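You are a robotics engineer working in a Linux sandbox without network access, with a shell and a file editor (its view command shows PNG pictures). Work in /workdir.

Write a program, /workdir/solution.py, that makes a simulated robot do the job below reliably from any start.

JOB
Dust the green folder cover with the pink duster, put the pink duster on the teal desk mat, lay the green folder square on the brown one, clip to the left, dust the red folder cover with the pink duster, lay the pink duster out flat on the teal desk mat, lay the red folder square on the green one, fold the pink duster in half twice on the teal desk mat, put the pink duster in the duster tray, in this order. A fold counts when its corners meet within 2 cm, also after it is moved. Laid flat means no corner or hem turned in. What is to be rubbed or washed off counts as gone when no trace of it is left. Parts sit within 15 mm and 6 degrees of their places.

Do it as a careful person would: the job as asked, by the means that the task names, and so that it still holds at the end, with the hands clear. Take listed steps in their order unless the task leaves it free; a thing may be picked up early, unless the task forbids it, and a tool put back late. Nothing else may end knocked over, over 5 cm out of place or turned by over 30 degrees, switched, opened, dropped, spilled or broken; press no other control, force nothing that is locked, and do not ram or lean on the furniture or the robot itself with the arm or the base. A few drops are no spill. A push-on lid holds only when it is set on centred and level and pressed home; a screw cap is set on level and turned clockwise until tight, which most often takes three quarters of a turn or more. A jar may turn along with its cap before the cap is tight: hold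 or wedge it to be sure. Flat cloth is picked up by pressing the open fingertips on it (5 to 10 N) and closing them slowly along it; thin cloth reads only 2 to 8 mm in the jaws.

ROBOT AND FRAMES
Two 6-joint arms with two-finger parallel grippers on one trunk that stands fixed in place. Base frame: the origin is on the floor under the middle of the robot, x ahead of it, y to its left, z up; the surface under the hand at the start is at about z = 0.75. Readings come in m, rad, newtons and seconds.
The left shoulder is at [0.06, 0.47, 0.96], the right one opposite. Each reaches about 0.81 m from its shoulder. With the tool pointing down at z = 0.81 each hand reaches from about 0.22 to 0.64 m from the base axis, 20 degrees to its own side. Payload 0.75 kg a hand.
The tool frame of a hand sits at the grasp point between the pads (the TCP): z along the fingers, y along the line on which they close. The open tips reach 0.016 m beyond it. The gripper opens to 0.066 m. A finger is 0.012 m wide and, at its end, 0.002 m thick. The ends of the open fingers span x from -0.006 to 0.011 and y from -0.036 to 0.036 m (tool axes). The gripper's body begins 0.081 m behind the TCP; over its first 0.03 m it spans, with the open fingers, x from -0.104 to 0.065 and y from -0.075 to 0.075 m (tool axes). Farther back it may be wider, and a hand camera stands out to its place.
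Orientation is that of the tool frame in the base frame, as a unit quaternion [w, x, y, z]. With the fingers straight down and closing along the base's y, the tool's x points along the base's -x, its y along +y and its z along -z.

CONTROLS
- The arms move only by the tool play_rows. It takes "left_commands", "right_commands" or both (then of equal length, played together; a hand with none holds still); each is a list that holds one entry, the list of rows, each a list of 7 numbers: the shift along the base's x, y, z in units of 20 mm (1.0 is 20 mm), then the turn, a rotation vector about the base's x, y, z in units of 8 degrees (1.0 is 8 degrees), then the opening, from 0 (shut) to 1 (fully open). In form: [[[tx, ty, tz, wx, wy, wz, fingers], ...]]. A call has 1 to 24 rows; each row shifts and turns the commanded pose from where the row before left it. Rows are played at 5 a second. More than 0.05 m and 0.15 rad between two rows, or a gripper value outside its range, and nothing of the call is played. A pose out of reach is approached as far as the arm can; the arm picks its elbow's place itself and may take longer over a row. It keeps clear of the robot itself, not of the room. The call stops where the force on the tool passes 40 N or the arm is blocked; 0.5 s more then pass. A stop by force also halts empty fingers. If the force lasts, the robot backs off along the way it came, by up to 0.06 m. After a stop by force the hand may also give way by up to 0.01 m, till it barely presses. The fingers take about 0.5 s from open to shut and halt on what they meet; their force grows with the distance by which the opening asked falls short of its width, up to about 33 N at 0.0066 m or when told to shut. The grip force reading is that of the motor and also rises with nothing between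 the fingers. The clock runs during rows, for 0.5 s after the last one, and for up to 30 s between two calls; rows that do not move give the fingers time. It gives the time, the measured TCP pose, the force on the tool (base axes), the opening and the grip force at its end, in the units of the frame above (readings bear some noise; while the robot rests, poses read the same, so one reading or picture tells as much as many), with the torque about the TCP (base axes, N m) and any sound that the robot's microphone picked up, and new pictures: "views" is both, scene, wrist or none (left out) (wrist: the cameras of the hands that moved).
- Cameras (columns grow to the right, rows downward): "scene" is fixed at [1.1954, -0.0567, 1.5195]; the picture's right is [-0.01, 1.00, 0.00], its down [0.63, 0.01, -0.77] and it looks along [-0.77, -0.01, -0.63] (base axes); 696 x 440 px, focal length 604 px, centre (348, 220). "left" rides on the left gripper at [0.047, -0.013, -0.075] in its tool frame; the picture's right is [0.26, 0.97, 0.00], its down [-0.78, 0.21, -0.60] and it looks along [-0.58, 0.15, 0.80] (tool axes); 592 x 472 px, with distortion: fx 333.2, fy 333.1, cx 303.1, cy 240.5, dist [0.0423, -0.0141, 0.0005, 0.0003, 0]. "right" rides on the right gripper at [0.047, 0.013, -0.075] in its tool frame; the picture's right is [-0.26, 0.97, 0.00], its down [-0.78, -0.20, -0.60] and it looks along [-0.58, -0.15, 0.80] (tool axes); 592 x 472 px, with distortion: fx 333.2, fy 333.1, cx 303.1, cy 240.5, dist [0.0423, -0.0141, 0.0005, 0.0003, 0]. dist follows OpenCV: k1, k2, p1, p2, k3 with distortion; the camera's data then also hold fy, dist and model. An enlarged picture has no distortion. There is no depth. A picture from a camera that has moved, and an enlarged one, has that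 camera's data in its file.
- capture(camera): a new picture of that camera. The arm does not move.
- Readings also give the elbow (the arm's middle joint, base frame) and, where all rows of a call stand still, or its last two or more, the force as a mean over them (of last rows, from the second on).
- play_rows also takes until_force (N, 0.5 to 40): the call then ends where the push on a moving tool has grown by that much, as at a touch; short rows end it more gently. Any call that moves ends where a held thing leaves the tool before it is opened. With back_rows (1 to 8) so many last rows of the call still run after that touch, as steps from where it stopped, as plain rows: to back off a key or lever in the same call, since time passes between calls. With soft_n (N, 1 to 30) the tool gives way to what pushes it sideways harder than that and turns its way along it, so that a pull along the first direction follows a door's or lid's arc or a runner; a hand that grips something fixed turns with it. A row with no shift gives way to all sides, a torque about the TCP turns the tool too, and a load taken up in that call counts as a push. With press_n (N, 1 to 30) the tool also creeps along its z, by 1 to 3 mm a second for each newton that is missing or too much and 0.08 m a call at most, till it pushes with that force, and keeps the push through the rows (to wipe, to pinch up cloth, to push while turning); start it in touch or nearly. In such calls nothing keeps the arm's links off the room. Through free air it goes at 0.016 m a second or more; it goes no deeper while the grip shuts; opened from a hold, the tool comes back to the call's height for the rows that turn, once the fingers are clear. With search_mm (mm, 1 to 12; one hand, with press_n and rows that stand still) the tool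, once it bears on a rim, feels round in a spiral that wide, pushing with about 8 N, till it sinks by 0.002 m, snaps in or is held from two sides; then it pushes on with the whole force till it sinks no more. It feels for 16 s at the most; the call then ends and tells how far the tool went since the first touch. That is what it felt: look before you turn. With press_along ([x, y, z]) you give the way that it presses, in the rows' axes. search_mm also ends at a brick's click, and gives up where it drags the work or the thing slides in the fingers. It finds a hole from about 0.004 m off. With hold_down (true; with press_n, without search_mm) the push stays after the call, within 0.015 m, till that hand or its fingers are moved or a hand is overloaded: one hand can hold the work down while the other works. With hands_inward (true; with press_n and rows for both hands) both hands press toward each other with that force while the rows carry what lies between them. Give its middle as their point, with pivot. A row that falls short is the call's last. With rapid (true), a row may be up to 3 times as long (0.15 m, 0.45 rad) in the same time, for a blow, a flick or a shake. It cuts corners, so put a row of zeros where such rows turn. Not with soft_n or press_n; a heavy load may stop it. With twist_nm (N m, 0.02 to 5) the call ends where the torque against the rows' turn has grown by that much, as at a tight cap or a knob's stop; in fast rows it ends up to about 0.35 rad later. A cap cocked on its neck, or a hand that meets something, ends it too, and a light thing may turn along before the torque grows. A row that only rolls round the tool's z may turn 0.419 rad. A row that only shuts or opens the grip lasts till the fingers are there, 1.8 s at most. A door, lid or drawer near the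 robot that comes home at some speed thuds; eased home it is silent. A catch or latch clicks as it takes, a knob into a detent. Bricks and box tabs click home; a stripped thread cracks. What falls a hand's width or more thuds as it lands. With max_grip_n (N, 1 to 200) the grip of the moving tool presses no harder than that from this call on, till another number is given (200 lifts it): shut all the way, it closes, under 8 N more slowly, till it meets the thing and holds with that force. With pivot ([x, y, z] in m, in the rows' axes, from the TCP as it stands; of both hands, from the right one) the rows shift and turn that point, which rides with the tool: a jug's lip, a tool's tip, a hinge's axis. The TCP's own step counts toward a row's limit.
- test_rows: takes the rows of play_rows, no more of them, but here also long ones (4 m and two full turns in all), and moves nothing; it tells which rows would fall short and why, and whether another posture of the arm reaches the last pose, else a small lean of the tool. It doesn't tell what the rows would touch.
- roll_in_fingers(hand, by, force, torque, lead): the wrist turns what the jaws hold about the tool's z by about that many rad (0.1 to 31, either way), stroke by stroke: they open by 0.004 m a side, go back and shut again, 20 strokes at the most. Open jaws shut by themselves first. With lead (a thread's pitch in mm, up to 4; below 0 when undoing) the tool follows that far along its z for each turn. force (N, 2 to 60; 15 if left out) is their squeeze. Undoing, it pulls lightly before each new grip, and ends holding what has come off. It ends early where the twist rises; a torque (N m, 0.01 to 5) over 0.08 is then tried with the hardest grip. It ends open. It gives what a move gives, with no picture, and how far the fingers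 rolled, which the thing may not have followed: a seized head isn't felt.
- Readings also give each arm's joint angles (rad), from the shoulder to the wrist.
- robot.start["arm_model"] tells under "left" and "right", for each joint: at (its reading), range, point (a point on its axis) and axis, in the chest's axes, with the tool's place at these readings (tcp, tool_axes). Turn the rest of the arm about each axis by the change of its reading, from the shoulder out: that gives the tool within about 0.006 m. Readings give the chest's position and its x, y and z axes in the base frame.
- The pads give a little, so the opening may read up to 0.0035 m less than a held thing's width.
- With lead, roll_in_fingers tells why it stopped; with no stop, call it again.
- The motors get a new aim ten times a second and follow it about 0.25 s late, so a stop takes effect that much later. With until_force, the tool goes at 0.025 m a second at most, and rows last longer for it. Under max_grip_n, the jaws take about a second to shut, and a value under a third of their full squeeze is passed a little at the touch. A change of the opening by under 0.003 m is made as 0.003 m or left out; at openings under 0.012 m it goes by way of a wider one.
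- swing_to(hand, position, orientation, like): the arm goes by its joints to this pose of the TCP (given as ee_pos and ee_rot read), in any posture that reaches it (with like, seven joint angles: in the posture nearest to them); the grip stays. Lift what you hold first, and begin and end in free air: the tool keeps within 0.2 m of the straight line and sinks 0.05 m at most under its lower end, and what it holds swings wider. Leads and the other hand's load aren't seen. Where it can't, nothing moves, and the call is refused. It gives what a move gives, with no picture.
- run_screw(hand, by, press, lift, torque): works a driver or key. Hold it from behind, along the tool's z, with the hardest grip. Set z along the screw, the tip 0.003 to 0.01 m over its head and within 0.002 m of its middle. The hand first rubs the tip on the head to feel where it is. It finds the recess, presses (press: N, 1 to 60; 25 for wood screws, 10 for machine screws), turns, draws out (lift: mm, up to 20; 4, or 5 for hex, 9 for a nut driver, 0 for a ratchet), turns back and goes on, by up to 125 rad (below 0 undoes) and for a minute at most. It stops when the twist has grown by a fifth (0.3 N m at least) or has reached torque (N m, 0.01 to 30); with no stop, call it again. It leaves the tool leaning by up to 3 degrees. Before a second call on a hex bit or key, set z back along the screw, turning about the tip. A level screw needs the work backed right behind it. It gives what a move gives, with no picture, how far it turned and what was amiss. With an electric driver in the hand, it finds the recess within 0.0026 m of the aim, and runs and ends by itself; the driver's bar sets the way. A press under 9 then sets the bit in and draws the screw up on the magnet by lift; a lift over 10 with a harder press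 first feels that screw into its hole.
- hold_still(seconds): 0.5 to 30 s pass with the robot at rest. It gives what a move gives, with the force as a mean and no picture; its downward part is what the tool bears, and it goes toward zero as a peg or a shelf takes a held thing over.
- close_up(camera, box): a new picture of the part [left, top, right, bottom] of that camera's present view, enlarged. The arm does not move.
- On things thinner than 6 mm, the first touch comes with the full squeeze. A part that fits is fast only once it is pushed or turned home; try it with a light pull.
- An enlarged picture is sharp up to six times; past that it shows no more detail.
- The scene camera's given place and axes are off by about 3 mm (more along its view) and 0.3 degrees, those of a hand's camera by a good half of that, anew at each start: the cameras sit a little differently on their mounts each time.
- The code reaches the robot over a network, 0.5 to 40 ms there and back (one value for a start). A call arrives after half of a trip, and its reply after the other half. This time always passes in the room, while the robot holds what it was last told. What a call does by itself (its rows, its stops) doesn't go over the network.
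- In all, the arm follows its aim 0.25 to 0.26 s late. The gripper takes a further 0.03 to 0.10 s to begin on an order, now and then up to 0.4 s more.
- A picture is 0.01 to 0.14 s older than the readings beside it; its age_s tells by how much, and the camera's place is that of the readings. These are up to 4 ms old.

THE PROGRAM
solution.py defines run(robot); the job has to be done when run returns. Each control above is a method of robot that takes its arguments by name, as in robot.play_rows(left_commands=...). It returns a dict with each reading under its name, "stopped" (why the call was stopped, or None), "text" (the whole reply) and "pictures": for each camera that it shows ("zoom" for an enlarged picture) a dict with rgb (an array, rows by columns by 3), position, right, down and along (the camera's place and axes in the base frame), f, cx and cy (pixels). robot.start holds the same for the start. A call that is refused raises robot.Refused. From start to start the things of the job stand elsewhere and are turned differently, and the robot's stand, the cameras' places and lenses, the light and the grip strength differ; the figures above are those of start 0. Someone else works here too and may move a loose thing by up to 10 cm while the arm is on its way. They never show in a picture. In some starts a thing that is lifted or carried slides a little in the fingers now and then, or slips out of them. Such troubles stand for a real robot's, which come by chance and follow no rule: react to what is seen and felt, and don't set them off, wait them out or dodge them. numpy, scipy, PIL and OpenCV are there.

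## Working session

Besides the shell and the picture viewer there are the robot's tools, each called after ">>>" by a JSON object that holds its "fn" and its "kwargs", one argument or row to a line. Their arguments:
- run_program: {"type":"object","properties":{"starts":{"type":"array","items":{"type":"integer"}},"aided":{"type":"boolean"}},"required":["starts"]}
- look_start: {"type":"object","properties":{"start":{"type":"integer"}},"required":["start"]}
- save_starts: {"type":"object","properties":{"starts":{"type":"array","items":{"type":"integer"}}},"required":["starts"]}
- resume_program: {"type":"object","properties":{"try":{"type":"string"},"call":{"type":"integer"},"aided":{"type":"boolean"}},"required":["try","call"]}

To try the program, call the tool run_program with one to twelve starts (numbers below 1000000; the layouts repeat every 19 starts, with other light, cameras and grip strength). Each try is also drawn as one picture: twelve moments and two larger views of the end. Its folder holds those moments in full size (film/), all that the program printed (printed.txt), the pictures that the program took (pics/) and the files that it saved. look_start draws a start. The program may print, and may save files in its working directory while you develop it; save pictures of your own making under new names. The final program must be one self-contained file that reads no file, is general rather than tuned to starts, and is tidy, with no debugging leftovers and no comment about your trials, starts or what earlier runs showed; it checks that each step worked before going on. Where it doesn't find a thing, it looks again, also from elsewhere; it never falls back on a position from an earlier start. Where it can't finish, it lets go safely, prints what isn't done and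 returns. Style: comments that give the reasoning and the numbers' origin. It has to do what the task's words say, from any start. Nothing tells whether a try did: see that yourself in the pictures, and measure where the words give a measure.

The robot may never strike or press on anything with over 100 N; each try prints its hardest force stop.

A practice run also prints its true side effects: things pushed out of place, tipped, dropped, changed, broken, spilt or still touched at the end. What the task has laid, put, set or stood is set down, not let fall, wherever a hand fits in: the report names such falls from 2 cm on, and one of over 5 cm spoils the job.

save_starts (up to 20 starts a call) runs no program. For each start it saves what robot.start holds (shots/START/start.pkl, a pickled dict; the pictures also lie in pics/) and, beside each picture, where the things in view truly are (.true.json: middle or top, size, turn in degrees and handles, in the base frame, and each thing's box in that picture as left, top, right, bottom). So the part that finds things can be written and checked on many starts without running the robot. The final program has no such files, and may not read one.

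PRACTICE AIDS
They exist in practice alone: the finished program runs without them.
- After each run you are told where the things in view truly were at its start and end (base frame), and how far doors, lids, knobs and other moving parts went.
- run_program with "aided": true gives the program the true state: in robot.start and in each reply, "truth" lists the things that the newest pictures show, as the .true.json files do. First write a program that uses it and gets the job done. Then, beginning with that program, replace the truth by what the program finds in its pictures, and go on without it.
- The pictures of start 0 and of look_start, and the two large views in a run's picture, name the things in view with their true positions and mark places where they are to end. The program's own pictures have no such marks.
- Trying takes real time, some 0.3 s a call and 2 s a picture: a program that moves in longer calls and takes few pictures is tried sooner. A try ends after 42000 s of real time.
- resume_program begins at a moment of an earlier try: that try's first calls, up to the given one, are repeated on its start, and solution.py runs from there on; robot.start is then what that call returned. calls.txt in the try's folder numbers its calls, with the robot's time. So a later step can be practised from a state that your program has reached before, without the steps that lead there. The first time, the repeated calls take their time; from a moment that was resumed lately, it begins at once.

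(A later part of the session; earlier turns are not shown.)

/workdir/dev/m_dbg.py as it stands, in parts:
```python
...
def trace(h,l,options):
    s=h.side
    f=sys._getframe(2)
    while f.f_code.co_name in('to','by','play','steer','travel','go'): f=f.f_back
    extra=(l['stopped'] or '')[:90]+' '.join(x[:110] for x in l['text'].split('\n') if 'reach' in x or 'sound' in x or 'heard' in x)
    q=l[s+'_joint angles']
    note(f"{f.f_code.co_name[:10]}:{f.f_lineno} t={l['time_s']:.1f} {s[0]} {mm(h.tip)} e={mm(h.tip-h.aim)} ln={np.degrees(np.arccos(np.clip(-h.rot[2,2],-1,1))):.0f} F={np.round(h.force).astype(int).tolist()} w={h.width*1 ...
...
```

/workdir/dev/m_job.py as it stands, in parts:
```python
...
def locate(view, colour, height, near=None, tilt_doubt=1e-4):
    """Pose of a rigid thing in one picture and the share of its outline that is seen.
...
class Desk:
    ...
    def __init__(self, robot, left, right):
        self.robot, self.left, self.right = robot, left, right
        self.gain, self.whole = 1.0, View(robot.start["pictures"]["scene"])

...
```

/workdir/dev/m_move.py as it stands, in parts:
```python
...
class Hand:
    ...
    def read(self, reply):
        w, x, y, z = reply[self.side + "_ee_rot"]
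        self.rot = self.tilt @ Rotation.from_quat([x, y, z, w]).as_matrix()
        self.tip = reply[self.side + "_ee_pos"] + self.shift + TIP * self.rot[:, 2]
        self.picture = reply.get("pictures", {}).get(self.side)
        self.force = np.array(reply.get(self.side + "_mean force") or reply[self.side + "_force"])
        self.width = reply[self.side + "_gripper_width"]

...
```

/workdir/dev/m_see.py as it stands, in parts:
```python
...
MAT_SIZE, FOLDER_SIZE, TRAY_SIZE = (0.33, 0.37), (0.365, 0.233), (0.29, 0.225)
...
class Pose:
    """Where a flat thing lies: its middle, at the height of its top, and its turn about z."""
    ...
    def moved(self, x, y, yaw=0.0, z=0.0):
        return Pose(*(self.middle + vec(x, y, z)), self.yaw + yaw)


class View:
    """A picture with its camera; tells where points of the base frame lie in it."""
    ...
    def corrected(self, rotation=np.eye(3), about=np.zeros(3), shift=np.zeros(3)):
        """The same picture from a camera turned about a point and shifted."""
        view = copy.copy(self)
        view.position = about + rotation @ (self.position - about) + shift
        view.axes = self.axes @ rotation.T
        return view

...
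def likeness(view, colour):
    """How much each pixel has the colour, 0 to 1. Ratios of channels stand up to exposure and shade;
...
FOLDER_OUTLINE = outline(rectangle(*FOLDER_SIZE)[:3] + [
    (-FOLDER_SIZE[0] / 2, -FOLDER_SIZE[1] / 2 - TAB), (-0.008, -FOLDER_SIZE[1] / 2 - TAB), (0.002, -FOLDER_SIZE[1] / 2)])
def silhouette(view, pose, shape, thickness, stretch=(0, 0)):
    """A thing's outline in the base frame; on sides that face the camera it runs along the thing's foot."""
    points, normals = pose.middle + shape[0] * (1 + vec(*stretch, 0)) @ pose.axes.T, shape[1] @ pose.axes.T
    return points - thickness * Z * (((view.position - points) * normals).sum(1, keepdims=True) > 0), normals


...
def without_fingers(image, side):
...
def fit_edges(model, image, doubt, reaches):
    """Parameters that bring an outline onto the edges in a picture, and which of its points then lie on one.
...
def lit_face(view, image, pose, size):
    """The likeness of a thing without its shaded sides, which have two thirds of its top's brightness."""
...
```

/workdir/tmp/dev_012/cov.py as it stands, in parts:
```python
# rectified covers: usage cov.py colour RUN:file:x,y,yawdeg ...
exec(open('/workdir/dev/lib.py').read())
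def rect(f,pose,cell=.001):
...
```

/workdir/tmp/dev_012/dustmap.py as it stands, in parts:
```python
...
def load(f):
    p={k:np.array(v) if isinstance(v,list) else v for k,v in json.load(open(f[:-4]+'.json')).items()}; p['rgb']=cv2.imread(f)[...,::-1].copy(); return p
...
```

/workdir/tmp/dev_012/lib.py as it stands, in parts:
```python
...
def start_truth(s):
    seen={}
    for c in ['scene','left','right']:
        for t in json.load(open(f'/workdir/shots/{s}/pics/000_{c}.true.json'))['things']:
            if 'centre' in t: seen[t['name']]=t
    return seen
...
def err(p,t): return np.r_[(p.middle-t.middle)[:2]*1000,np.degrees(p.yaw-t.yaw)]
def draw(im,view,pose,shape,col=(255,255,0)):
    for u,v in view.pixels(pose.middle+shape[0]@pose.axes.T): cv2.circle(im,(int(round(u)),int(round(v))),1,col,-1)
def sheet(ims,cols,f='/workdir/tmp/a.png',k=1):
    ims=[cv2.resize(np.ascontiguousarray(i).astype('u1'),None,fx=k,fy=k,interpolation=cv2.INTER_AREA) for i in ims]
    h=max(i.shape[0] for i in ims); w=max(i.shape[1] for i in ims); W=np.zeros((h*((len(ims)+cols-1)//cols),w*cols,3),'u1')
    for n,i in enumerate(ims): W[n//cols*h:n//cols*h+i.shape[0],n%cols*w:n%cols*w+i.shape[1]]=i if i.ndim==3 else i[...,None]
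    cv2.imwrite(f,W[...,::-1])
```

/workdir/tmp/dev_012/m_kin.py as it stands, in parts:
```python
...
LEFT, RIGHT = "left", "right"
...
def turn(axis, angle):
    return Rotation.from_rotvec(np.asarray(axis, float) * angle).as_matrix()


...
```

>>> {"fn": "run_program", "kwargs": {
  "starts": [1140,1141,1142,1143,1144,1145,1146,1149,1017,1151,1153,1155],
  "aided": true
}}

```text
start 1140: the program ran to its end; ended at 71 s after 51 calls; force stops 2, the hardest at 56 N; side effects: none; picture: runs/015_start1140/film.png
truly, at the start (base frame, m): pink duster middle [0.499, -0.088, 0.759], its own corners [[0.365, 0.058, 0.758], [0.364, -0.234, 0.757], [0.633, -0.233, 0.757], [0.633, 0.045, 0.757]], 99% lying open; green folder cover middle [0.439, 0.236, 0.812], turned to -0.0 degrees (shut 0.0, open 182.0); teal desk mat top [0.499, -0.087, 0.754], turned -90.0 degrees; green folder middle [0.444, 0.249, 0.806], turned -92.0 degrees; red folder cover middle [0.44, 0.264, 0.798], turned to -0.0 degrees (shut 0.0, open 182.0); red folder middle [0.446, 0.277, 0.792], turned -93.0 degrees; duster tray middle [0.445, 0.261, 0.767], turned -93.0 degrees; teal desk mat middle [0.499, -0.087, 0.752], turned -90.0 degrees; stationery drawer middle [0.414, 0.0, 0.637], slid to 0.0 (shut 0.0, open 0.27)
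truly, at the end (base frame, m): pink duster middle [0.499, -0.088, 0.759], its own corners [[0.365, 0.058, 0.758], [0.364, -0.234, 0.757], [0.633, -0.233, 0.757], [0.633, 0.045, 0.757]], 99% lying open; green folder cover middle [0.372, -0.388, 0.791], turned to -0.0 degrees (shut 0.0, open 182.0); teal desk mat top [0.499, -0.087, 0.754], turned -90.0 degrees; green folder middle [0.386, -0.383, 0.785], turned -140.0 degrees; red folder cover middle [0.44, 0.263, 0.798], turned to -0.0 degrees (shut 0.0, open 182.0); red folder middle [0.446, 0.277, 0.792], turned -93.0 degrees; duster tray middle [0.445, 0.261, 0.767], turned -93.0 degrees
truly, parts that move: green folder cover turns from 0 (shut) to 182 (open) degrees: -0 at the start, -0 to -0 on the way, -0 at the end; red folder cover turns from 0 (shut) to 182 (open) degrees: -0 at the start, -0 to -0 on the way, -0 at the end; stationery drawer slides from 0 (shut) to 270 (open) mm: 0 at the start, 0 to 0 on the way, 0 at the end; brown folder cover turns from 0 (shut) to 182 (open) degrees: -0 at the start, -0 to -0 on the way, -0 at the end; grey folder cover turns from 0 (shut) to 182 (open) degrees: -0 at the start, -0 to -0 on the way, -0 at the end; cleaning drawer slides from 0 (shut) to 270 (open) mm: 0 at the start, 0 to 0 on the way, 0 at the end
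stack Blocked('stopped in row 2 (right hand): the force on the tool passed its limit at 56 N (th
first_fold Blocked('stopped in row 3 (right hand): the force on the tool passed its limit at 44 N (th

start 1141: the program ran to its end; ended at 80 s after 65 calls; force stops 2, the hardest at 51 N; side effects: dust brown is still touched; picture: runs/015_start1141/film.png
truly, at the start (base frame, m): pink duster middle [0.489, -0.089, 0.759], its own corners [[0.357, 0.059, 0.758], [0.351, -0.233, 0.757], [0.62, -0.237, 0.757], [0.625, 0.041, 0.757]], 98% lying open; green folder cover middle [0.44, 0.258, 0.812], turned to -0.0 degrees (shut 0.0, open 182.0); teal desk mat top [0.489, -0.089, 0.754], turned -91.0 degrees; green folder middle [0.444, 0.271, 0.806], turned -86.0 degrees; red folder cover middle [0.439, 0.286, 0.798], turned to -0.0 degrees (shut 0.0, open 182.0); red folder middle [0.443, 0.299, 0.792], turned -87.0 degrees; teal desk mat middle [0.489, -0.089, 0.752], turned -91.0 degrees; duster tray middle [0.444, 0.284, 0.767], turned -87.0 degrees; index card middle [0.71, 0.32, 0.751], turned -87.0 degrees
truly, at the end (base frame, m): pink duster middle [0.489, -0.089, 0.759], its own corners [[0.357, 0.059, 0.758], [0.351, -0.233, 0.757], [0.62, -0.237, 0.757], [0.625, 0.041, 0.757]], 98% lying open; green folder cover middle [0.275, -0.132, 0.832], turned to -0.0 degrees (shut 0.0, open 182.0); teal desk mat top [0.489, -0.089, 0.754], turned -91.0 degrees; green folder middle [0.269, -0.119, 0.827], turned -53.0 degrees; red folder cover middle [0.439, 0.285, 0.798], turned to -0.0 degrees (shut 0.0, open 182.0); red folder middle [0.443, 0.299, 0.792], turned -87.0 degrees; brown folder middle [0.238, -0.219, 0.822], turned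 -49.0 degrees; brown folder cover middle [0.245, -0.232, 0.826], turned to -0.0 degrees (shut 0.0, open 182.0); duster tray middle [0.444, 0.283, 0.767], turned -87.0 degrees; teal desk mat middle [0.489, -0.089, 0.752], turned -91.0 degrees
truly, parts that move: green folder cover turns from 0 (shut) to 182 (open) degrees: -0 at the start, -0 to -0 on the way, -0 at the end; red folder cover turns from 0 (shut) to 182 (open) degrees: -0 at the start, -0 to -0 on the way, -0 at the end; brown folder cover turns from 0 (shut) to 182 (open) degrees: -0 at the start, -0 to 57.7 on the way, -0 at the end; grey folder cover turns from 0 (shut) to 182 (open) degrees: -0 at the start, -0 to -0 on the way, -0 at the end; cleaning drawer slides from 0 (shut) to 270 (open) mm: 0 at the start, 0 to 0 on the way, 0 at the end
stack Blocked('stopped in row 2 (right hand): the force on the tool passed its limit at 51 N (th
first_fold Blocked('stopped in row 3 (right hand): the force on the tool passed its limit at 44 N (th

start 1142: the program ran to its end; ended at 65 s after 48 calls; force stops 2, the hardest at 49 N; side effects: dust grey was pushed out of place; dust brown is still touched; picture: runs/015_start1142/film.png
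truly, at the start (base frame, m): pink duster middle [0.48, -0.085, 0.759], its own corners [[0.346, 0.06, 0.758], [0.345, -0.232, 0.757], [0.614, -0.231, 0.757], [0.614, 0.047, 0.757]], 98% lying open; green folder cover middle [0.458, 0.258, 0.812], turned to -0.0 degrees (shut 0.0, open 182.0); teal desk mat top [0.48, -0.085, 0.754], turned -90.0 degrees; green folder middle [0.463, 0.272, 0.806], turned -89.0 degrees; red folder cover middle [0.458, 0.286, 0.798], turned to -0.0 degrees (shut 0.0, open 182.0); red folder middle [0.463, 0.3, 0.792], turned -90.0 degrees; duster tray middle [0.463, 0.284, 0.767], turned -90.0 degrees; teal desk mat middle [0.48, -0.085, 0.752], turned -90.0 degrees; stationery drawer middle [0.414, 0.0, 0.637], slid to 0.0 (shut 0.0, open 0.27); index card middle [0.71, 0.32, 0.751], turned -87.0 degrees
truly, at the end (base frame, m): pink duster middle [0.484, -0.089, 0.758], its own corners [[0.346, 0.029, 0.758], [0.347, -0.223, 0.756], [0.616, -0.229, 0.757], [0.611, 0.045, 0.759]], 90% lying open; green folder cover middle [0.431, -0.144, 0.76], turned to 1.2 degrees (shut 0.0, open 182.0); teal desk mat top [0.48, -0.085, 0.754], turned -90.0 degrees; green folder middle [0.436, -0.158, 0.768], turned 92.0 degrees; red folder cover middle [0.463, -0.41, 0.764], turned to 0.4 degrees (shut 0.0, open 182.0); red folder middle [0.467, -0.396, 0.757], turned -88.0 degrees; dust tray top [0.453, 0.217, 0.754], turned -88.0 degrees; brown folder middle [0.299, -0.221, 0.818], turned -41.0 degrees; brown folder cover middle [0.307, -0.234, 0.823], turned to -0.0 degrees (shut 0.0, open 182.0); duster tray middle [0.453, 0.217, 0.767], turned -88.0 degrees; teal desk mat middle [0.48, -0.085, 0.752], turned -90.0 degrees
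truly, parts that move: green folder cover turns from 0 (shut) to 182 (open) degrees: -0 at the start, -0 to 1.2 on the way, 1.2 at the end; red folder cover turns from 0 (shut) to 182 (open) degrees: -0 at the start, -0 to 48.1 on the way, 0.4 at the end; stationery drawer slides from 0 (shut) to 270 (open) mm: 0 at the start, 0 to 0 on the way, 0 at the end; brown folder cover turns from 0 (shut) to 182 (open) degrees: -0 at the start, -0 to 107 on the way, -0 at the end; grey folder cover turns from 0 (shut) to 182 (open) degrees: -0 at the start, -0 to -0 on the way, -0 at the end; cleaning drawer slides from 0 (shut) to 270 (open) mm: 0 at the start, 0 to 0 on the way, 0 at the end
stack Blocked('stopped in row 2 (right hand): the force on the tool passed its limit at 49 N (th
first_fold Blocked('stopped in row 6 (right hand): the force on the tool passed its limit at 48 N (th

start 1143: the program ran to its end; ended at 189 s after 127 calls; force stops 1, the hardest at 42 N; side effects: none; picture: runs/015_start1143/film.png
truly, at the start (base frame, m): pink duster middle [0.441, -0.138, 0.759], its own corners [[0.302, 0.002, 0.758], [0.312, -0.29, 0.757], [0.581, -0.279, 0.757], [0.57, -0.001, 0.757]], 98% lying open; green folder cover middle [0.432, 0.202, 0.812], turned to -0.0 degrees (shut 0.0, open 182.0); teal desk mat top [0.441, -0.138, 0.754], turned -88.0 degrees; green folder middle [0.436, 0.216, 0.806], turned -85.0 degrees; red folder cover middle [0.431, 0.23, 0.798], turned to -0.0 degrees (shut 0.0, open 182.0); red folder middle [0.434, 0.244, 0.792], turned -86.0 degrees; teal desk mat middle [0.441, -0.138, 0.752], turned -88.0 degrees; duster tray middle [0.435, 0.229, 0.767], turned -86.0 degrees
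truly, at the end (base frame, m): pink duster middle [0.44, -0.138, 0.758], its own corners [[0.302, -0.002, 0.761], [0.312, -0.287, 0.76], [0.576, -0.281, 0.757], [0.568, 0.002, 0.757]], 97% lying open; green folder cover middle [0.43, -0.503, 0.791], turned to -0.0 degrees (shut 0.0, open 182.0); teal desk mat top [0.441, -0.138, 0.754], turned -88.0 degrees; green folder middle [0.435, -0.489, 0.785], turned -90.0 degrees; red folder cover middle [0.43, 0.209, 0.798], turned to -0.0 degrees (shut 0.0, open 182.0); red folder middle [0.434, 0.223, 0.792], turned -88.0 degrees; duster tray middle [0.437, 0.215, 0.767], turned -87.0 degrees; teal desk mat middle [0.441, -0.138, 0.752], turned -88.0 degrees; brown folder middle [0.43, -0.475, 0.771], turned -89.0 degrees
truly, parts that move: green folder cover turns from 0 (shut) to 182 (open) degrees: -0 at the start, -0 to 0.1 on the way, -0 at the end; red folder cover turns from 0 (shut) to 182 (open) degrees: -0 at the start, -0 to -0 on the way, -0 at the end; stationery drawer slides from 0 (shut) to 270 (open) mm: 0 at the start, 0 to 0 on the way, 0 at the end; brown folder cover turns from 0 (shut) to 182 (open) degrees: -0 at the start, -0 to -0 on the way, -0 at the end; grey folder cover turns from 0 (shut) to 182 (open) degrees: -0 at the start, -0 to -0 on the way, -0 at the end; cleaning drawer slides from 0 (shut) to 270 (open) mm: 0 at the start, 0 to 0 on the way, 0 at the end; black-spined folder cover turns from 0 (shut) to 182 (open) degrees: -0 at the start, -0 to -0 on the way, -0 at the end
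stack Failed('the green folder does not lie square')
first_fold Blocked('stopped in row 2 (right hand): the force on the tool passed its limit at 42 N (th

start 1144: the program ran to its end; ended at 64 s after 46 calls; force stops 2, the hardest at 48 N; side effects: none; picture: runs/015_start1144/film.png
truly, at the start (base frame, m): pink duster middle [0.43, -0.185, 0.759], its own corners [[0.296, -0.04, 0.758], [0.295, -0.332, 0.757], [0.564, -0.33, 0.757], [0.564, -0.052, 0.757]], 98% lying open; green folder cover middle [0.381, 0.138, 0.812], turned to -0.0 degrees (shut 0.0, open 182.0); teal desk mat top [0.43, -0.185, 0.754], turned -90.0 degrees; green folder middle [0.386, 0.152, 0.806], turned -92.0 degrees; red folder cover middle [0.382, 0.166, 0.798], turned to -0.0 degrees (shut 0.0, open 182.0); red folder middle [0.387, 0.18, 0.792], turned -93.0 degrees; teal desk mat middle [0.43, -0.185, 0.752], turned -90.0 degrees; duster tray middle [0.387, 0.164, 0.767], turned -93.0 degrees; index card middle [0.66, 0.22, 0.751], turned -87.0 degrees
truly, at the end (base frame, m): pink duster middle [0.43, -0.185, 0.759], its own corners [[0.296, -0.04, 0.758], [0.295, -0.332, 0.757], [0.564, -0.33, 0.757], [0.564, -0.052, 0.757]], 98% lying open; green folder cover middle [0.397, -0.509, 0.791], turned to -0.0 degrees (shut 0.0, open 182.0); teal desk mat top [0.43, -0.185, 0.754], turned -90.0 degrees; green folder middle [0.405, -0.498, 0.785], turned -108.0 degrees; red folder cover middle [0.382, 0.166, 0.798], turned to -0.0 degrees (shut 0.0, open 182.0); red folder middle [0.387, 0.18, 0.792], turned -93.0 degrees; duster tray middle [0.387, 0.164, 0.767], turned -93.0 degrees; teal desk mat middle [0.43, -0.185, 0.752], turned -90.0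 degrees
truly, parts that move: green folder cover turns from 0 (shut) to 182 (open) degrees: -0 at the start, -0 to -0 on the way, -0 at the end; red folder cover turns from 0 (shut) to 182 (open) degrees: -0 at the start, -0 to -0 on the way, -0 at the end; stationery drawer slides from 0 (shut) to 270 (open) mm: 0 at the start, 0 to 0 on the way, 0 at the end; brown folder cover turns from 0 (shut) to 182 (open) degrees: -0 at the start, -0 to -0 on the way, -0 at the end; grey folder cover turns from 0 (shut) to 182 (open) degrees: -0 at the start, -0 to -0 on the way, -0 at the end; cleaning drawer slides from 0 (shut) to 270 (open) mm: 0 at the start, 0 to 0 on the way, 0 at the end
stack Blocked('stopped in row 2 (right hand): the force on the tool passed its limit at 45 N (th
first_fold Blocked('stopped in row 9 (right hand): the force on the tool passed its limit at 48 N (th

start 1145: the program ran to its end; ended at 246 s after 187 calls; force stops 0; side effects: none; picture: runs/015_start1145/film.png
truly, at the start (base frame, m): pink duster middle [0.47, -0.14, 0.759], its own corners [[0.334, 0.003, 0.758], [0.337, -0.288, 0.757], [0.606, -0.283, 0.757], [0.602, -0.005, 0.757]], 99% lying open; green folder cover middle [0.395, 0.174, 0.812], turned to -0.0 degrees (shut 0.0, open 182.0); teal desk mat top [0.47, -0.14, 0.754], turned -89.0 degrees; green folder middle [0.399, 0.188, 0.806], turned -90.0 degrees; red folder cover middle [0.395, 0.202, 0.798], turned to -0.0 degrees (shut 0.0, open 182.0); red folder middle [0.4, 0.216, 0.792], turned -91.0 degrees; teal desk mat middle [0.47, -0.14, 0.752], turned -89.0 degrees
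truly, at the end (base frame, m): pink duster middle [0.39, -0.097, 0.768], its own corners [[0.35, -0.184, 0.764], [0.321, -0.166, 0.764], [0.318, -0.162, 0.76], [0.356, -0.172, 0.778]], 28% lying open; green folder cover middle [0.428, -0.513, 0.791], turned to -0.0 degrees (shut 0.0, open 182.0); teal desk mat top [0.47, -0.14, 0.754], turned -89.0 degrees; green folder middle [0.432, -0.499, 0.785], turned -89.0 degrees; red folder cover middle [0.391, 0.181, 0.798], turned to -0.0 degrees (shut 0.0, open 182.0); red folder middle [0.397, 0.194, 0.792], turned -93.0 degrees; duster tray middle [0.396, 0.179, 0.767], turned -93.0 degrees; teal desk mat middle [0.47, -0.14, 0.752], turned -89.0 degrees
truly, parts that move: green folder cover turns from 0 (shut) to 182 (open) degrees: -0 at the start, -0 to -0 on the way, -0 at the end; red folder cover turns from 0 (shut) to 182 (open) degrees: -0 at the start, -0 to -0 on the way, -0 at the end; brown folder cover turns from 0 (shut) to 182 (open) degrees: -0 at the start, -0 to -0 on the way, -0 at the end; grey folder cover turns from 0 (shut) to 182 (open) degrees: -0 at the start, -0 to -0 on the way, -0 at the end; cleaning drawer slides from 0 (shut) to 270 (open) mm: 0 at the start, 0 to 0 on the way, 0 at the end; black-spined folder cover turns from 0 (shut) to 182 (open) degrees: -0 at the start, -0 to -0 on the way, -0 at the end; yellow folder cover turns from 0 (shut) to 182 (open) degrees: -0 at the start, -0 to -0 on the way, -0 at the end
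stack Failed('the green folder does not lie square')
into_tray AttributeError("'NoneType' object has no attribute 'middle'")

start 1146: the program ran to its end; ended at 67 s after 49 calls; force stops 1, the hardest at 48 N; side effects: none; picture: runs/015_start1146/film.png
truly, at the start (base frame, m): pink duster middle [0.458, -0.195, 0.759], its own corners [[0.322, -0.052, 0.758], [0.325, -0.343, 0.757], [0.594, -0.338, 0.757], [0.59, -0.06, 0.757]], 99% lying open; green folder cover middle [0.406, 0.157, 0.812], turned to -0.0 degrees (shut 0.0, open 182.0); teal desk mat top [0.458, -0.195, 0.754], turned -89.0 degrees; green folder middle [0.411, 0.17, 0.806], turned -91.0 degrees; red folder cover middle [0.408, 0.185, 0.798], turned to -0.0 degrees (shut 0.0, open 182.0); red folder middle [0.413, 0.198, 0.792], turned -92.0 degrees; duster tray middle [0.412, 0.183, 0.767], turned -92.0 degrees; teal desk mat middle [0.458, -0.195, 0.752], turned -89.0 degrees; index card middle [0.66, 0.22, 0.751], turned -87.0 degrees
truly, at the end (base frame, m): pink duster middle [0.452, -0.199, 0.757], its own corners [[0.308, -0.078, 0.757], [0.326, -0.343, 0.756], [0.594, -0.334, 0.757], [0.571, -0.05, 0.757]], 95% lying open; green folder cover middle [0.413, -0.228, 0.76], turned to 1.2 degrees (shut 0.0, open 182.0); teal desk mat top [0.458, -0.195, 0.754], turned -89.0 degrees; green folder middle [0.416, -0.242, 0.768], turned 83.0 degrees; red folder cover middle [0.408, 0.178, 0.798], turned to -0.0 degrees (shut 0.0, open 182.0); red folder middle [0.413, 0.191, 0.792], turned -93.0 degrees; duster tray middle [0.412, 0.178, 0.767], turned -93.0 degrees; teal desk mat middle [0.458, -0.195, 0.752], turned -89.0 degrees; brown folder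 middle [0.4, -0.495, 0.771], turned -92.0 degrees
truly, parts that move: green folder cover turns from 0 (shut) to 182 (open) degrees: -0 at the start, -0 to 1.5 on the way, 1.2 at the end; red folder cover turns from 0 (shut) to 182 (open) degrees: -0 at the start, -0 to -0 on the way, -0 at the end; brown folder cover turns from 0 (shut) to 182 (open) degrees: -0 at the start, -0 to -0 on the way, -0 at the end; grey folder cover turns from 0 (shut) to 182 (open) degrees: -0 at the start, -0 to -0 on the way, -0 at the end; cleaning drawer slides from 0 (shut) to 270 (open) mm: 0 at the start, 0 to 0 on the way, 0 at the end; stationery drawer slides from 0 (shut) to 270 (open) mm: 0 at the start, 0 to 0 on the way, 0 at the end
stack Blocked('stopped in row 2 (right hand): the force on the tool passed its limit at 48 N (th
first_fold Blocked('stopped in row 1 (left hand): the arm was blocked (hand on the other arm); the co

start 1149: the program ran to its end; ended at 87 s after 69 calls; force stops 2, the hardest at 52 N; side effects: dust brown is still touched; picture: runs/015_start1149/film.png
truly, at the start (base frame, m): pink duster middle [0.449, -0.194, 0.759], its own corners [[0.31, -0.054, 0.758], [0.319, -0.345, 0.757], [0.588, -0.335, 0.757], [0.578, -0.057, 0.757]], 98% lying open; green folder cover middle [0.447, 0.15, 0.812], turned to -0.0 degrees (shut 0.0, open 182.0); teal desk mat top [0.449, -0.194, 0.754], turned -88.0 degrees; green folder middle [0.451, 0.164, 0.806], turned -85.0 degrees; red folder cover middle [0.445, 0.178, 0.798], turned to -0.0 degrees (shut 0.0, open 182.0); red folder middle [0.448, 0.192, 0.792], turned -86.0 degrees; duster tray middle [0.45, 0.176, 0.767], turned -86.0 degrees; teal desk mat middle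 [0.449, -0.194, 0.752], turned -88.0 degrees; index card middle [0.66, 0.22, 0.751], turned -87.0 degrees
truly, at the end (base frame, m): pink duster middle [0.449, -0.194, 0.758], its own corners [[0.31, -0.052, 0.758], [0.319, -0.345, 0.757], [0.588, -0.335, 0.757], [0.578, -0.057, 0.757]], 98% lying open; green folder cover middle [0.286, -0.14, 0.824], turned to -0.0 degrees (shut 0.0, open 182.0); teal desk mat top [0.449, -0.194, 0.754], turned -88.0 degrees; green folder middle [0.275, -0.129, 0.821], turned -31.0 degrees; red folder cover middle [0.444, 0.177, 0.798], turned to -0.0 degrees (shut 0.0, open 182.0); red folder middle [0.448, 0.191, 0.792], turned -86.0 degrees; brown folder middle [0.197, -0.206, 0.832], turned -29.0 degrees; brown folder cover middle [0.208, -0.217, 0.835], turned to -0.0 degrees (shut 0.0, open 182.0); teal desk mat middle [0.449, -0.194, 0.752], turned -88.0 degrees; duster tray middle [0.449, 0.176, 0.767], turned -86.0 degrees
truly, parts that move: green folder cover turns from 0 (shut) to 182 (open) degrees: -0 at the start, -0 to -0 on the way, -0 at the end; red folder cover turns from 0 (shut) to 182 (open) degrees: -0 at the start, -0 to -0 on the way, -0 at the end; brown folder cover turns from 0 (shut) to 182 (open) degrees: -0 at the start, -0 to 57.7 on the way, -0 at the end; grey folder cover turns from 0 (shut) to 182 (open) degrees: -0 at the start, -0 to -0 on the way, -0 at the end; cleaning drawer slides from 0 (shut) to 270 (open) mm: 0 at the start, 0 to 0 on the way, 0 at the end
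stack Blocked('stopped in row 2 (right hand): the force on the tool passed its limit at 52 N (th
first_fold Blocked('stopped in row 4 (right hand): the force on the tool passed its limit at 40 N (th

start 1017: the program ran to its end; ended at 311 s after 227 calls; force stops 0; side effects: none; picture: runs/015_start1017/film.png
truly, at the start (base frame, m): pink duster middle [0.444, -0.244, 0.759], its own corners [[0.304, -0.104, 0.758], [0.316, -0.396, 0.757], [0.585, -0.383, 0.757], [0.572, -0.105, 0.757]], 99% lying open; green folder cover middle [0.381, 0.088, 0.812], turned to -0.0 degrees (shut 0.0, open 182.0); teal desk mat top [0.444, -0.243, 0.754], turned -88.0 degrees; green folder middle [0.385, 0.102, 0.806], turned -89.0 degrees; red folder cover middle [0.381, 0.116, 0.798], turned to -0.0 degrees (shut 0.0, open 182.0); red folder middle [0.385, 0.13, 0.792], turned -90.0 degrees; teal desk mat middle [0.444, -0.243, 0.752], turned -88.0 degrees; duster tray middle [0.385, 0.114, 0.767], turned -90.0 degrees; stationery drawer middle [0.364, -0.15, 0.637], slid to 0.0 (shut 0.0, open 0.27)
truly, at the end (base frame, m): pink duster middle [0.348, 0.121, 0.767], its own corners [[0.273, 0.054, 0.765], [0.276, 0.071, 0.763], [0.275, 0.068, 0.757], [0.276, 0.068, 0.78]], 27% lying open; teal desk mat top [0.444, -0.243, 0.754], turned -88.0 degrees; red folder cover middle [0.428, -0.588, 0.805], turned to -0.0 degrees (shut 0.0, open 182.0); red folder middle [0.432, -0.574, 0.799], turned -86.0 degrees; dust tray top [0.385, 0.11, 0.754], turned -92.0 degrees; duster tray middle [0.385, 0.11, 0.767], turned -92.0 degrees; teal desk mat middle [0.444, -0.243, 0.752], turned -88.0 degrees; stationery drawer middle [0.364, -0.15,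 0.637], slid to 0.0 (shut 0.0, open 0.27)
truly, parts that move: green folder cover turns from 0 (shut) to 182 (open) degrees: -0 at the start, -0 to -0 on the way, -0 at the end; red folder cover turns from 0 (shut) to 182 (open) degrees: -0 at the start, -0 to -0 on the way, -0 at the end; stationery drawer slides from 0 (shut) to 270 (open) mm: 0 at the start, 0 to 0 on the way, 0 at the end; brown folder cover turns from 0 (shut) to 182 (open) degrees: -0 at the start, -0 to -0 on the way, -0 at the end; grey folder cover turns from 0 (shut) to 182 (open) degrees: -0 at the start, -0 to -0 on the way, -0 at the end; cleaning drawer slides from 0 (shut) to 270 (open) mm: 0 at the start, 0 to 0 on the way, 0 at the end; black-spined folder cover turns from 0 (shut) to 182 (open) degrees: -0 at the start, -0 to -0 on the way, -0 at the end

start 1151: the program ran to its end; ended at 73 s after 59 calls; force stops 2, the hardest at 44 N; side effects: none; picture: runs/015_start1151/film.png
truly, at the start (base frame, m): pink duster middle [0.48, -0.085, 0.759], its own corners [[0.346, 0.06, 0.758], [0.345, -0.232, 0.757], [0.614, -0.23, 0.757], [0.614, 0.048, 0.757]], 98% lying open; green folder cover middle [0.499, 0.243, 0.812], turned to -0.0 degrees (shut 0.0, open 182.0); teal desk mat top [0.48, -0.085, 0.754], turned -90.0 degrees; green folder middle [0.504, 0.257, 0.806], turned -90.0 degrees; red folder cover middle [0.499, 0.272, 0.798], turned to -0.0 degrees (shut 0.0, open 182.0); red folder middle [0.504, 0.285, 0.792], turned -91.0 degrees; duster tray middle [0.504, 0.269, 0.767], turned -91.0 degrees; teal desk mat middle [0.48, -0.085, 0.752], turned -90.0 degrees; stationery drawer middle [0.414, 0.0, 0.637], slid to 0.0 (shut 0.0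, open 0.27)
truly, at the end (base frame, m): pink duster middle [0.48, -0.085, 0.759], its own corners [[0.346, 0.06, 0.758], [0.345, -0.232, 0.757], [0.614, -0.23, 0.757], [0.614, 0.048, 0.757]], 98% lying open; green folder cover middle [0.481, -0.28, 0.789], turned to 182.0 degrees (shut 0.0, open 182.0); teal desk mat top [0.48, -0.085, 0.754], turned -90.0 degrees; green folder middle [0.49, -0.482, 0.785], turned -89.0 degrees; red folder cover middle [0.499, 0.271, 0.798], turned to -0.0 degrees (shut 0.0, open 182.0); red folder middle [0.504, 0.285, 0.792], turned -91.0 degrees; teal desk mat middle [0.48, -0.085, 0.752], turned -90.0 degrees
truly, parts that move: green folder cover turns from 0 (shut) to 182 (open) degrees: -0 at the start, -0 to 182 on the way, 182 at the end; red folder cover turns from 0 (shut) to 182 (open) degrees: -0 at the start, -0 to -0 on the way, -0 at the end; stationery drawer slides from 0 (shut) to 270 (open) mm: 0 at the start, 0 to 0 on the way, 0 at the end; brown folder cover turns from 0 (shut) to 182 (open) degrees: -0 at the start, -0 to -0 on the way, -0 at the end; grey folder cover turns from 0 (shut) to 182 (open) degrees: -0 at the start, -0 to -0 on the way, -0 at the end; cleaning drawer slides from 0 (shut) to 270 (open) mm: 0 at the start, 0 to 0 on the way, 0 at the end; black-spined folder cover turns from 0 (shut) to 182 (open) degrees: -0 at the start, -0 to -0 on the way, -0 at the end
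stack Blocked('stopped in row 6 (right hand): the force on the tool passed its limit at 44 N (th
first_fold Blocked('stopped in row 9 (left hand): the force on the tool passed its limit at 40 N (the

start 1153: the program ran to its end; ended at 267 s after 225 calls; force stops 0; side effects: none; picture: runs/015_start1153/film.png
truly, at the start (base frame, m): pink duster middle [0.555, -0.09, 0.759], its own corners [[0.417, 0.052, 0.758], [0.425, -0.24, 0.757], [0.694, -0.231, 0.757], [0.685, 0.047, 0.757]], 98% lying open; green folder cover middle [0.494, 0.242, 0.812], turned to -0.0 degrees (shut 0.0, open 182.0); teal desk mat top [0.556, -0.089, 0.754], turned -88.0 degrees; green folder middle [0.499, 0.256, 0.806], turned -90.0 degrees; red folder cover middle [0.494, 0.27, 0.798], turned to -0.0 degrees (shut 0.0, open 182.0); red folder middle [0.499, 0.284, 0.792], turned -91.0 degrees; teal desk mat middle [0.556, -0.089, 0.752], turned -88.0 degrees; duster tray middle [0.499, 0.268, 0.767], turned -91.0 degrees; stationery drawer middle [0.464, 0.0, 0.637], slid to 0.0 (shut 0.0, open 0.27)
truly, at the end (base frame, m): pink duster middle [0.463, -0.114, 0.768], its own corners [[0.405, -0.202, 0.777], [0.403, -0.181, 0.764], [0.408, -0.195, 0.758], [0.405, -0.169, 0.778]], 26% lying open; green folder cover middle [0.529, -0.442, 0.791], turned to -0.0 degrees (shut 0.0, open 182.0); teal desk mat top [0.556, -0.089, 0.754], turned -88.0 degrees; green folder middle [0.534, -0.429, 0.785], turned -90.0 degrees; red folder cover middle [0.495, 0.269, 0.798], turned to -0.0 degrees (shut 0.0, open 182.0); red folder middle [0.5, 0.282, 0.792], turned -92.0 degrees; brown folder middle [0.526, -0.425, 0.771], turned -90.0 degrees; brown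 folder cover middle [0.522, -0.439, 0.777], turned to -0.0 degrees (shut 0.0, open 182.0); grey folder middle [0.53, -0.425, 0.757], turned -90.0 degrees; grey folder cover middle [0.525, -0.439, 0.763], turned to -0.0 degrees (shut 0.0, open 182.0); teal desk mat middle [0.556, -0.089, 0.752], turned -88.0 degrees; duster tray middle [0.499, 0.267, 0.767], turned -92.0 degrees
truly, parts that move: green folder cover turns from 0 (shut) to 182 (open) degrees: -0 at the start, -0 to -0 on the way, -0 at the end; red folder cover turns from 0 (shut) to 182 (open) degrees: -0 at the start, -0 to -0 on the way, -0 at the end; stationery drawer slides from 0 (shut) to 270 (open) mm: 0 at the start, 0 to 0 on the way, 0 at the end; brown folder cover turns from 0 (shut) to 182 (open) degrees: -0 at the start, -0 to -0 on the way, -0 at the end; grey folder cover turns from 0 (shut) to 182 (open) degrees: -0 at the start, -0 to -0 on the way, -0 at the end; cleaning drawer slides from 0 (shut) to 270 (open) mm: 0 at the start, 0 to 0 on the way, 0 at the end; black-spined folder cover turns from 0 (shut) to 182 (open) degrees: -0 at the start, -0 to -0 on the way, -0 at the end
stack Failed('the green folder does not lie square')
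into_tray Failed('the tray was not found')

start 1155: the program ran to its end; ended at 246 s after 173 calls; force stops 0; side effects: none; picture: runs/015_start1155/film.png
truly, at the start (base frame, m): pink duster middle [0.48, -0.135, 0.759], its own corners [[0.346, 0.01, 0.758], [0.345, -0.282, 0.757], [0.614, -0.28, 0.757], [0.614, -0.002, 0.757]], 98% lying open; green folder cover middle [0.435, 0.212, 0.812], turned to -0.0 degrees (shut 0.0, open 182.0); teal desk mat top [0.48, -0.135, 0.754], turned -90.0 degrees; green folder middle [0.439, 0.226, 0.806], turned -88.0 degrees; red folder cover middle [0.434, 0.24, 0.798], turned to -0.0 degrees (shut 0.0, open 182.0); red folder middle [0.438, 0.254, 0.792], turned -89.0 degrees; teal desk mat middle [0.48, -0.135, 0.752], turned -90.0 degrees; duster tray middle [0.439, 0.238, 0.767], turned -89.0 degrees; index card middle [0.71, 0.27, 0.751], turned -87.0 degrees
truly, at the end (base frame, m): pink duster middle [0.396, -0.109, 0.767], its own corners [[0.333, -0.188, 0.767], [0.328, -0.166, 0.763], [0.329, -0.165, 0.757], [0.33, -0.176, 0.775]], 27% lying open; green folder cover middle [0.469, -0.51, 0.791], turned to -0.0 degrees (shut 0.0, open 182.0); teal desk mat top [0.48, -0.135, 0.754], turned -90.0 degrees; green folder middle [0.473, -0.496, 0.785], turned -89.0 degrees; red folder cover middle [0.434, 0.24, 0.798], turned to -0.0 degrees (shut 0.0, open 182.0); red folder middle [0.438, 0.254, 0.792], turned -89.0 degrees; duster tray middle [0.439, 0.238, 0.767], turned -89.0 degrees; teal desk mat middle [0.48, -0.135, 0.752], turned -90.0 degrees
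truly, parts that move: green folder cover turns from 0 (shut) to 182 (open) degrees: -0 at the start, -0 to 1.8 on the way, -0 at the end; red folder cover turns from 0 (shut) to 182 (open) degrees: -0 at the start, -0 to -0 on the way, -0 at the end; stationery drawer slides from 0 (shut) to 270 (open) mm: 0 at the start, 0 to 0 on the way, 0 at the end; brown folder cover turns from 0 (shut) to 182 (open) degrees: -0 at the start, -0 to -0 on the way, -0 at the end; grey folder cover turns from 0 (shut) to 182 (open) degrees: -0 at the start, -0 to -0 on the way, -0 at the end; cleaning drawer slides from 0 (shut) to 270 (open) mm: 0 at the start, 0 to 0 on the way, 0 at the end; black-spined folder cover turns from 0 (shut) to 182 (open) degrees: -0 at the start, -0 to -0 on the way, -0 at the end
stack Failed('the green folder does not lie square')
into_tray Failed('the tray was not found')
```

```bash
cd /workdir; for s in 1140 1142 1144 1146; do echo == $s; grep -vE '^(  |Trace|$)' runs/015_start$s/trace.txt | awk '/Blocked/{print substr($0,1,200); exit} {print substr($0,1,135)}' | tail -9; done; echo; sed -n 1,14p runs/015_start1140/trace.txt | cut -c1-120
```

```text
== 1140
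## raised green[447 237 838]-2/16 red f[446 277 792]-3/0 tray[445 261 767]-3/0
pick_folde:962 t=42.0 r [437 146 912] e=[-4 -1 -33] ln=68 F=[10 12 -12] w=13.7 g=26  
put_folder:968 t=47.2 r [471 -521 947] e=[-4 1 1] ln=71 F=[-9 6 -4] w=14.2 g=27  
## carried green[478 -446 895]2/26 brown[480 -425 771]1/0 grey [480 -425 757]0/0
put_folder:970 t=48.5 r [473 -523 900] e=[-5 -1 4] ln=70 F=[-7 3 0] w=14.0 g=27  
put_folder:972 t=50.3 r [475 -521 864] e=[-5 0 9] ln=72 F=[-8 2 2] w=14.2 g=27  
put_folder:978 t=52.4 r [475 -531 805] e=[-6 4 34] ln=60 F=[-10 -3 34] w=38.2 g=0  
put_folder:979 t=53.3 r [475 -529 807] e=[0 0 0] ln=59 F=[-8 4 4] w=42.5 g=0  stopped in row 2 (right hand): the force on the tool pass
<run_path>.Blocked: stopped in row 2 (right hand): the force on the tool passed its limit at 56 N (the readings are from after the stop); the commanded pose is now the measured one
== 1142
## raised green[467 242 839]3/16 red f[465 262 792]2/0 tray[465 252 767]1/0
pick_folde:962 t=42.6 r [449 145 894] e=[-4 -2 -53] ln=67 F=[16 22 -19] w=14.3 g=33  
put_folder:968 t=47.7 r [466 -521 946] e=[-1 12 -1] ln=71 F=[-9 10 -3] w=14.7 g=34  
## carried green[473 -433 911]6/20 red f[476 -405 807]1/26
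put_folder:970 t=49.1 r [466 -523 903] e=[-1 21 5] ln=71 F=[-5 10 0] w=15.0 g=33  
put_folder:972 t=50.8 r [462 -521 858] e=[-6 24 4] ln=72 F=[-11 15 -1] w=14.7 g=33  
put_folder:978 t=52.9 r [468 -555 800] e=[-1 5 30] ln=59 F=[-8 0 28] w=40.3 g=0  
put_folder:979 t=54.0 r [467 -553 801] e=[0 0 0] ln=58 F=[-8 6 5] w=43.0 g=0  stopped in row 2 (right hand): the force on the tool pass
<run_path>.Blocked: stopped in row 2 (right hand): the force on the tool passed its limit at 49 N (the readings are from after the stop); the commanded pose is now the measured one
== 1144
## raised green[392 138 842]0/18 red f[387 180 792]-3/0 tray[387 164 767]-3/0
pick_folde:962 t=41.5 r [379 31 920] e=[-3 -1 -23] ln=68 F=[8 8 -11] w=14.7 g=20 q4=2.0 
put_folder:968 t=46.6 r [424 -639 943] e=[1 2 1] ln=71 F=[-7 6 -3] w=15.0 g=20  
## carried green[435 -546 904]3/24 brown[430 -525 771]1/0 grey [430 -525 757]0/0
put_folder:970 t=48.0 r [422 -641 899] e=[1 2 3] ln=71 F=[0 1 -2] w=15.0 g=20  
put_folder:972 t=49.7 r [421 -641 860] e=[0 2 5] ln=71 F=[-4 2 2] w=14.4 g=19  
put_folder:978 t=51.8 r [422 -656 797] e=[0 1 25] ln=59 F=[-3 -4 22] w=38.2 g=0  
put_folder:979 t=53.0 r [422 -655 798] e=[0 0 0] ln=57 F=[-2 1 6] w=41.7 g=0  stopped in row 2 (right hand): the force on the tool pass
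<run_path>.Blocked: stopped in row 2 (right hand): the force on the tool passed its limit at 45 N (the readings are from after the stop); the commanded pose is now the measured one
== 1146
## raised green[406 150 838]-3/16 red f[413 191 792]-3/0 tray[412 178 767]-3/0
pick_folde:962 t=43.8 r [396 51 916] e=[-3 -3 -27] ln=68 F=[5 8 -12] w=13.5 g=33 q4=2.1 
put_folder:968 t=49.0 r [433 -628 943] e=[-2 2 1] ln=71 F=[-5 7 -2] w=14.6 g=33  
## carried green[437 -539 897]5/25 brown[430 -525 771]1/0 grey [430 -525 757]0/0
put_folder:970 t=50.4 r [433 -632 898] e=[-3 0 2] ln=70 F=[-7 7 0] w=14.6 g=33  
put_folder:972 t=51.9 r [435 -631 863] e=[-2 -1 6] ln=71 F=[0 0 1] w=13.5 g=33  
put_folder:978 t=54.0 r [436 -644 802] e=[-2 1 28] ln=59 F=[-4 -2 26] w=39.2 g=0  
put_folder:979 t=55.2 r [436 -642 802] e=[0 0 0] ln=58 F=[-2 2 5] w=42.1 g=0  stopped in row 2 (right hand): the force on the tool pass
<run_path>.Blocked: stopped in row 2 (right hand): the force on the tool passed its limit at 48 N (the readings are from after the stop); the commanded pose is now the measured one

park:640 t=3.8 l [162 222 1019] e=[2 2 -1] ln=1 F=[1 -2 -2] w=66.0 g=0  
park:640 t=3.8 r [161 -220 1026] e=[1 0 6] ln=1 F=[3 6 2] w=66.0 g=0  
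## find from_scene teal [503 -83 754] -0.4 0.99
hover:771 t=6.6 l [369 46 870] e=[-3 0 3] ln=8 F=[1 -1 3] w=66.0 g=0  
hover:771 t=6.6 r [368 -209 877] e=[-3 2 9] ln=7 F=[0 2 3] w=66.0 g=0  
# cal left 93 [2 7 1] [-0.3  1.  -2.1]
# cal right 87 [2 9 3] [-0.  -2.2  0.8]
park:640 t=9.2 l [161 216 1021] e=[1 -4 1] ln=0 F=[3 -6 3] w=66.0 g=0  
park:640 t=9.2 r [160 -217 1027] e=[0 3 7] ln=1 F=[4 6 3] w=66.0 g=0  
### stack ('green' 0.813 'brown' 0.778)
look_from_:678 t=12.3 r [280 -356 1135] e=[-3 1 5] ln=4 F=[-5 -2 -7] w=66.0 g=0  
## find from_hand brown [482 -406 778] 2.2 0.74
park:640 t=16.5 r [160 -225 1026] e=[0 -5 6] ln=1 F=[-3 -5 -4] w=66.0 g=0  
## find from_scene green [448 257 813] -1.6 0.99
```

```bash
cd /workdir && cat >> dev/lib.py <<'E'
def loadv(f):
    d=pickle.load(open(f[:-4]+'.pkl','rb')); v=View.__new__(View); v.__dict__.update(d['view']); v.rgb=np.float32(cv2.imread(f)[...,::-1]); return v,d
def jobsrc():
    src=open('/workdir/dev/m_job.py').read(); exec('\n'.join(l for l in src.split('\n') if not l.endswith('#D')),globals())
E
cat > tmp/q.py <<'E'
exec(open('/workdir/dev/lib.py').read()); jobsrc()
import re
ims=[]
for r in sorted(glob.glob('runs/015_*')):
    tr=open(r+'/trace.txt').read(); s=int(r.split('start')[1]); T=start_truth(s%19)
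    m=re.search(r'brown\[(\d+) (-\d+) 771\](-?\d+)',tr); 
    if not m: m=[0,'480','-425','1']
    B=Pose(int(m[1])/1e3,int(m[2])/1e3,.778,np.radians(int(m[3])))
    v,d=loadv(glob.glob(r+'/v001*.png')[0]); bias=(d['mat']['middle']-T['teal desk mat']['centre'])*[1,1,0]
    p,sh=locate(v,'brown',.778,B,.012); p2,_=locate(v,'brown',.778,B,1e-4)
    sv=View(pickle.load(open(f'shots/{s%19}/start.pkl','rb'))['pictures']['scene'])
    im=lit_face(v,without_fingers(likeness(v,'brown'),RIGHT),B,FOLDER_SIZE); tcp=d['hands']['right'][0]+[0,0,.016]; Bb=B.moved(*bias[:2])
    c,f=fit_edges(lambda c:(v.corrected(turn(c[3:],1),tcp,c[:3]),*silhouette(v,Bb,FOLDER_OUTLINE,0)),im,np.repeat((.01,.05),3),(45,30,16,8,5,4))
    cal=re.search(r'# cal right \d+ (.*)',tr)[1]
    print(s,'err',err(p,Bb),round(sh,2),'fixed tilt',err(p2,Bb),'bias',bias[:2]*1000,'| cam',c[:3]*1000,np.degrees(c[3:]),f.mean().round(2),'| cal',cal)
    I=v.rgb.astype('u1').copy(); draw(I,v,p2,FOLDER_OUTLINE); ims.append(I)
sheet(ims[:8],4,k=.8)
E
python tmp/q.py
```

```text
1017 err [7.6 1.2 0.4] 0.68 fixed tilt [6.9 3.1 0.4] bias [4.9 1.1] | cam [-5.7  0.9  7.1] [-0.2  0.3 -0.5] 0.7 | cal [4 0 1] [-0.9 -0.6 -0.5]
1140 err [ 2.5 12.5  1.1] 0.72 fixed tilt [ 0.4 16.1  1.1] bias [4.1 4.4] | cam [-2.3  1.2  7.4] [-1.6 -0.2 -1.2] 0.72 | cal [2 9 3] [-0.  -2.2  0.8]
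1141 err [16.5 29.8  4.4] 0.89 fixed tilt [21.4 34.9  4.3] bias [ 1.  -1.1] | cam [9.  1.  7.5] [-2.4  3.1 -4.7] 0.86 | cal [8 -1 1] [-4.9 -2.8  5.7]
1142 err [4.  3.9 1. ] 0.68 fixed tilt [1.9 8.6 1. ] bias [-3.4  1.1] | cam [-3.3  4.1  8.2] [-1.  -0.1 -1. ] 0.68 | cal [-3 0 1] [-1.5 -0.9  5.4]
1143 err [ 1.1 -9.9 -1.7] 0.76 fixed tilt [ 0.5 -8.8 -1.7] bias [-0.9 -4.8] | cam [ 5.3 23.2  1.1] [-2.7  0.9  1.4] 0.76 | cal [-1 -6 3] [ 1.5  1.1 -4.6]
1144 err [1.4 6.4 1.6] 0.76 fixed tilt [23.9  6.5  1.5] bias [-1.8 -7.8] | cam [ 2.9 19.4  3.4] [-2.6  2.6 -1.9] 0.76 | cal [1 -10 3] [-2.5  0.1 -0.1]
1145 err [  2.4 -32.6  -3.1] 0.58 fixed tilt [  4.6 -31.9  -3.1] bias [2.6 2.6] | cam [ 3.1 31.7 -1.7] [-1.4  1.3  3. ] 0.59 | cal [2 -7 1] [ 0.2  4.4 -3.3]
1146 err [ 6.8 11.   1.5] 0.82 fixed tilt [17.9 11.7  1.4] bias [ 4.7 -1.1] | cam [ 3.8 20.2  1.5] [-3.6  2.1 -1.8] 0.82 | cal [4 -1 1] [-2.2 -1.2  1.5]
1149 err [ 3.  18.3  1.9] 0.83 fixed tilt [17.9 22.5  1.8] bias [3.5 1.4] | cam [ 6.4  3.5 11.1] [-2.4  2.9 -2.2] 0.86 | cal [3 1 4] [-1.7 -2.3  3.5]
1151 err [ -1.2 -18.4   3.8] 0.81 fixed tilt [-1.5 28.6  3.3] bias [-3.7  3.2] | cam [ 8.4 32.2  0.3] [-6.4  0.5 -3.8] 0.8 | cal [-6 1 1] [ 2.2 -4.9  4.3]
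1153 err [-1.8  3.7 -0.1] 0.75 fixed tilt [-0.6  5.2 -0.1] bias [ 4.3 -7. ] | cam [ 4.6 29.  -3. ] [-4.7  0.4 -0.2] 0.76 | cal [1 -3 3] [ 1.2 -1.2 -3.7]
1155 err [-4.2 -3.  -1.6] 0.82 fixed tilt [-7.6 -0.9 -1.6] bias [-0.5  3.9] | cam [ 6.  15.5  5.8] [-2.6  0.4  1.4] 0.81 | cal [-1 8 0] [ 1.5  0.2 -1.5]
```

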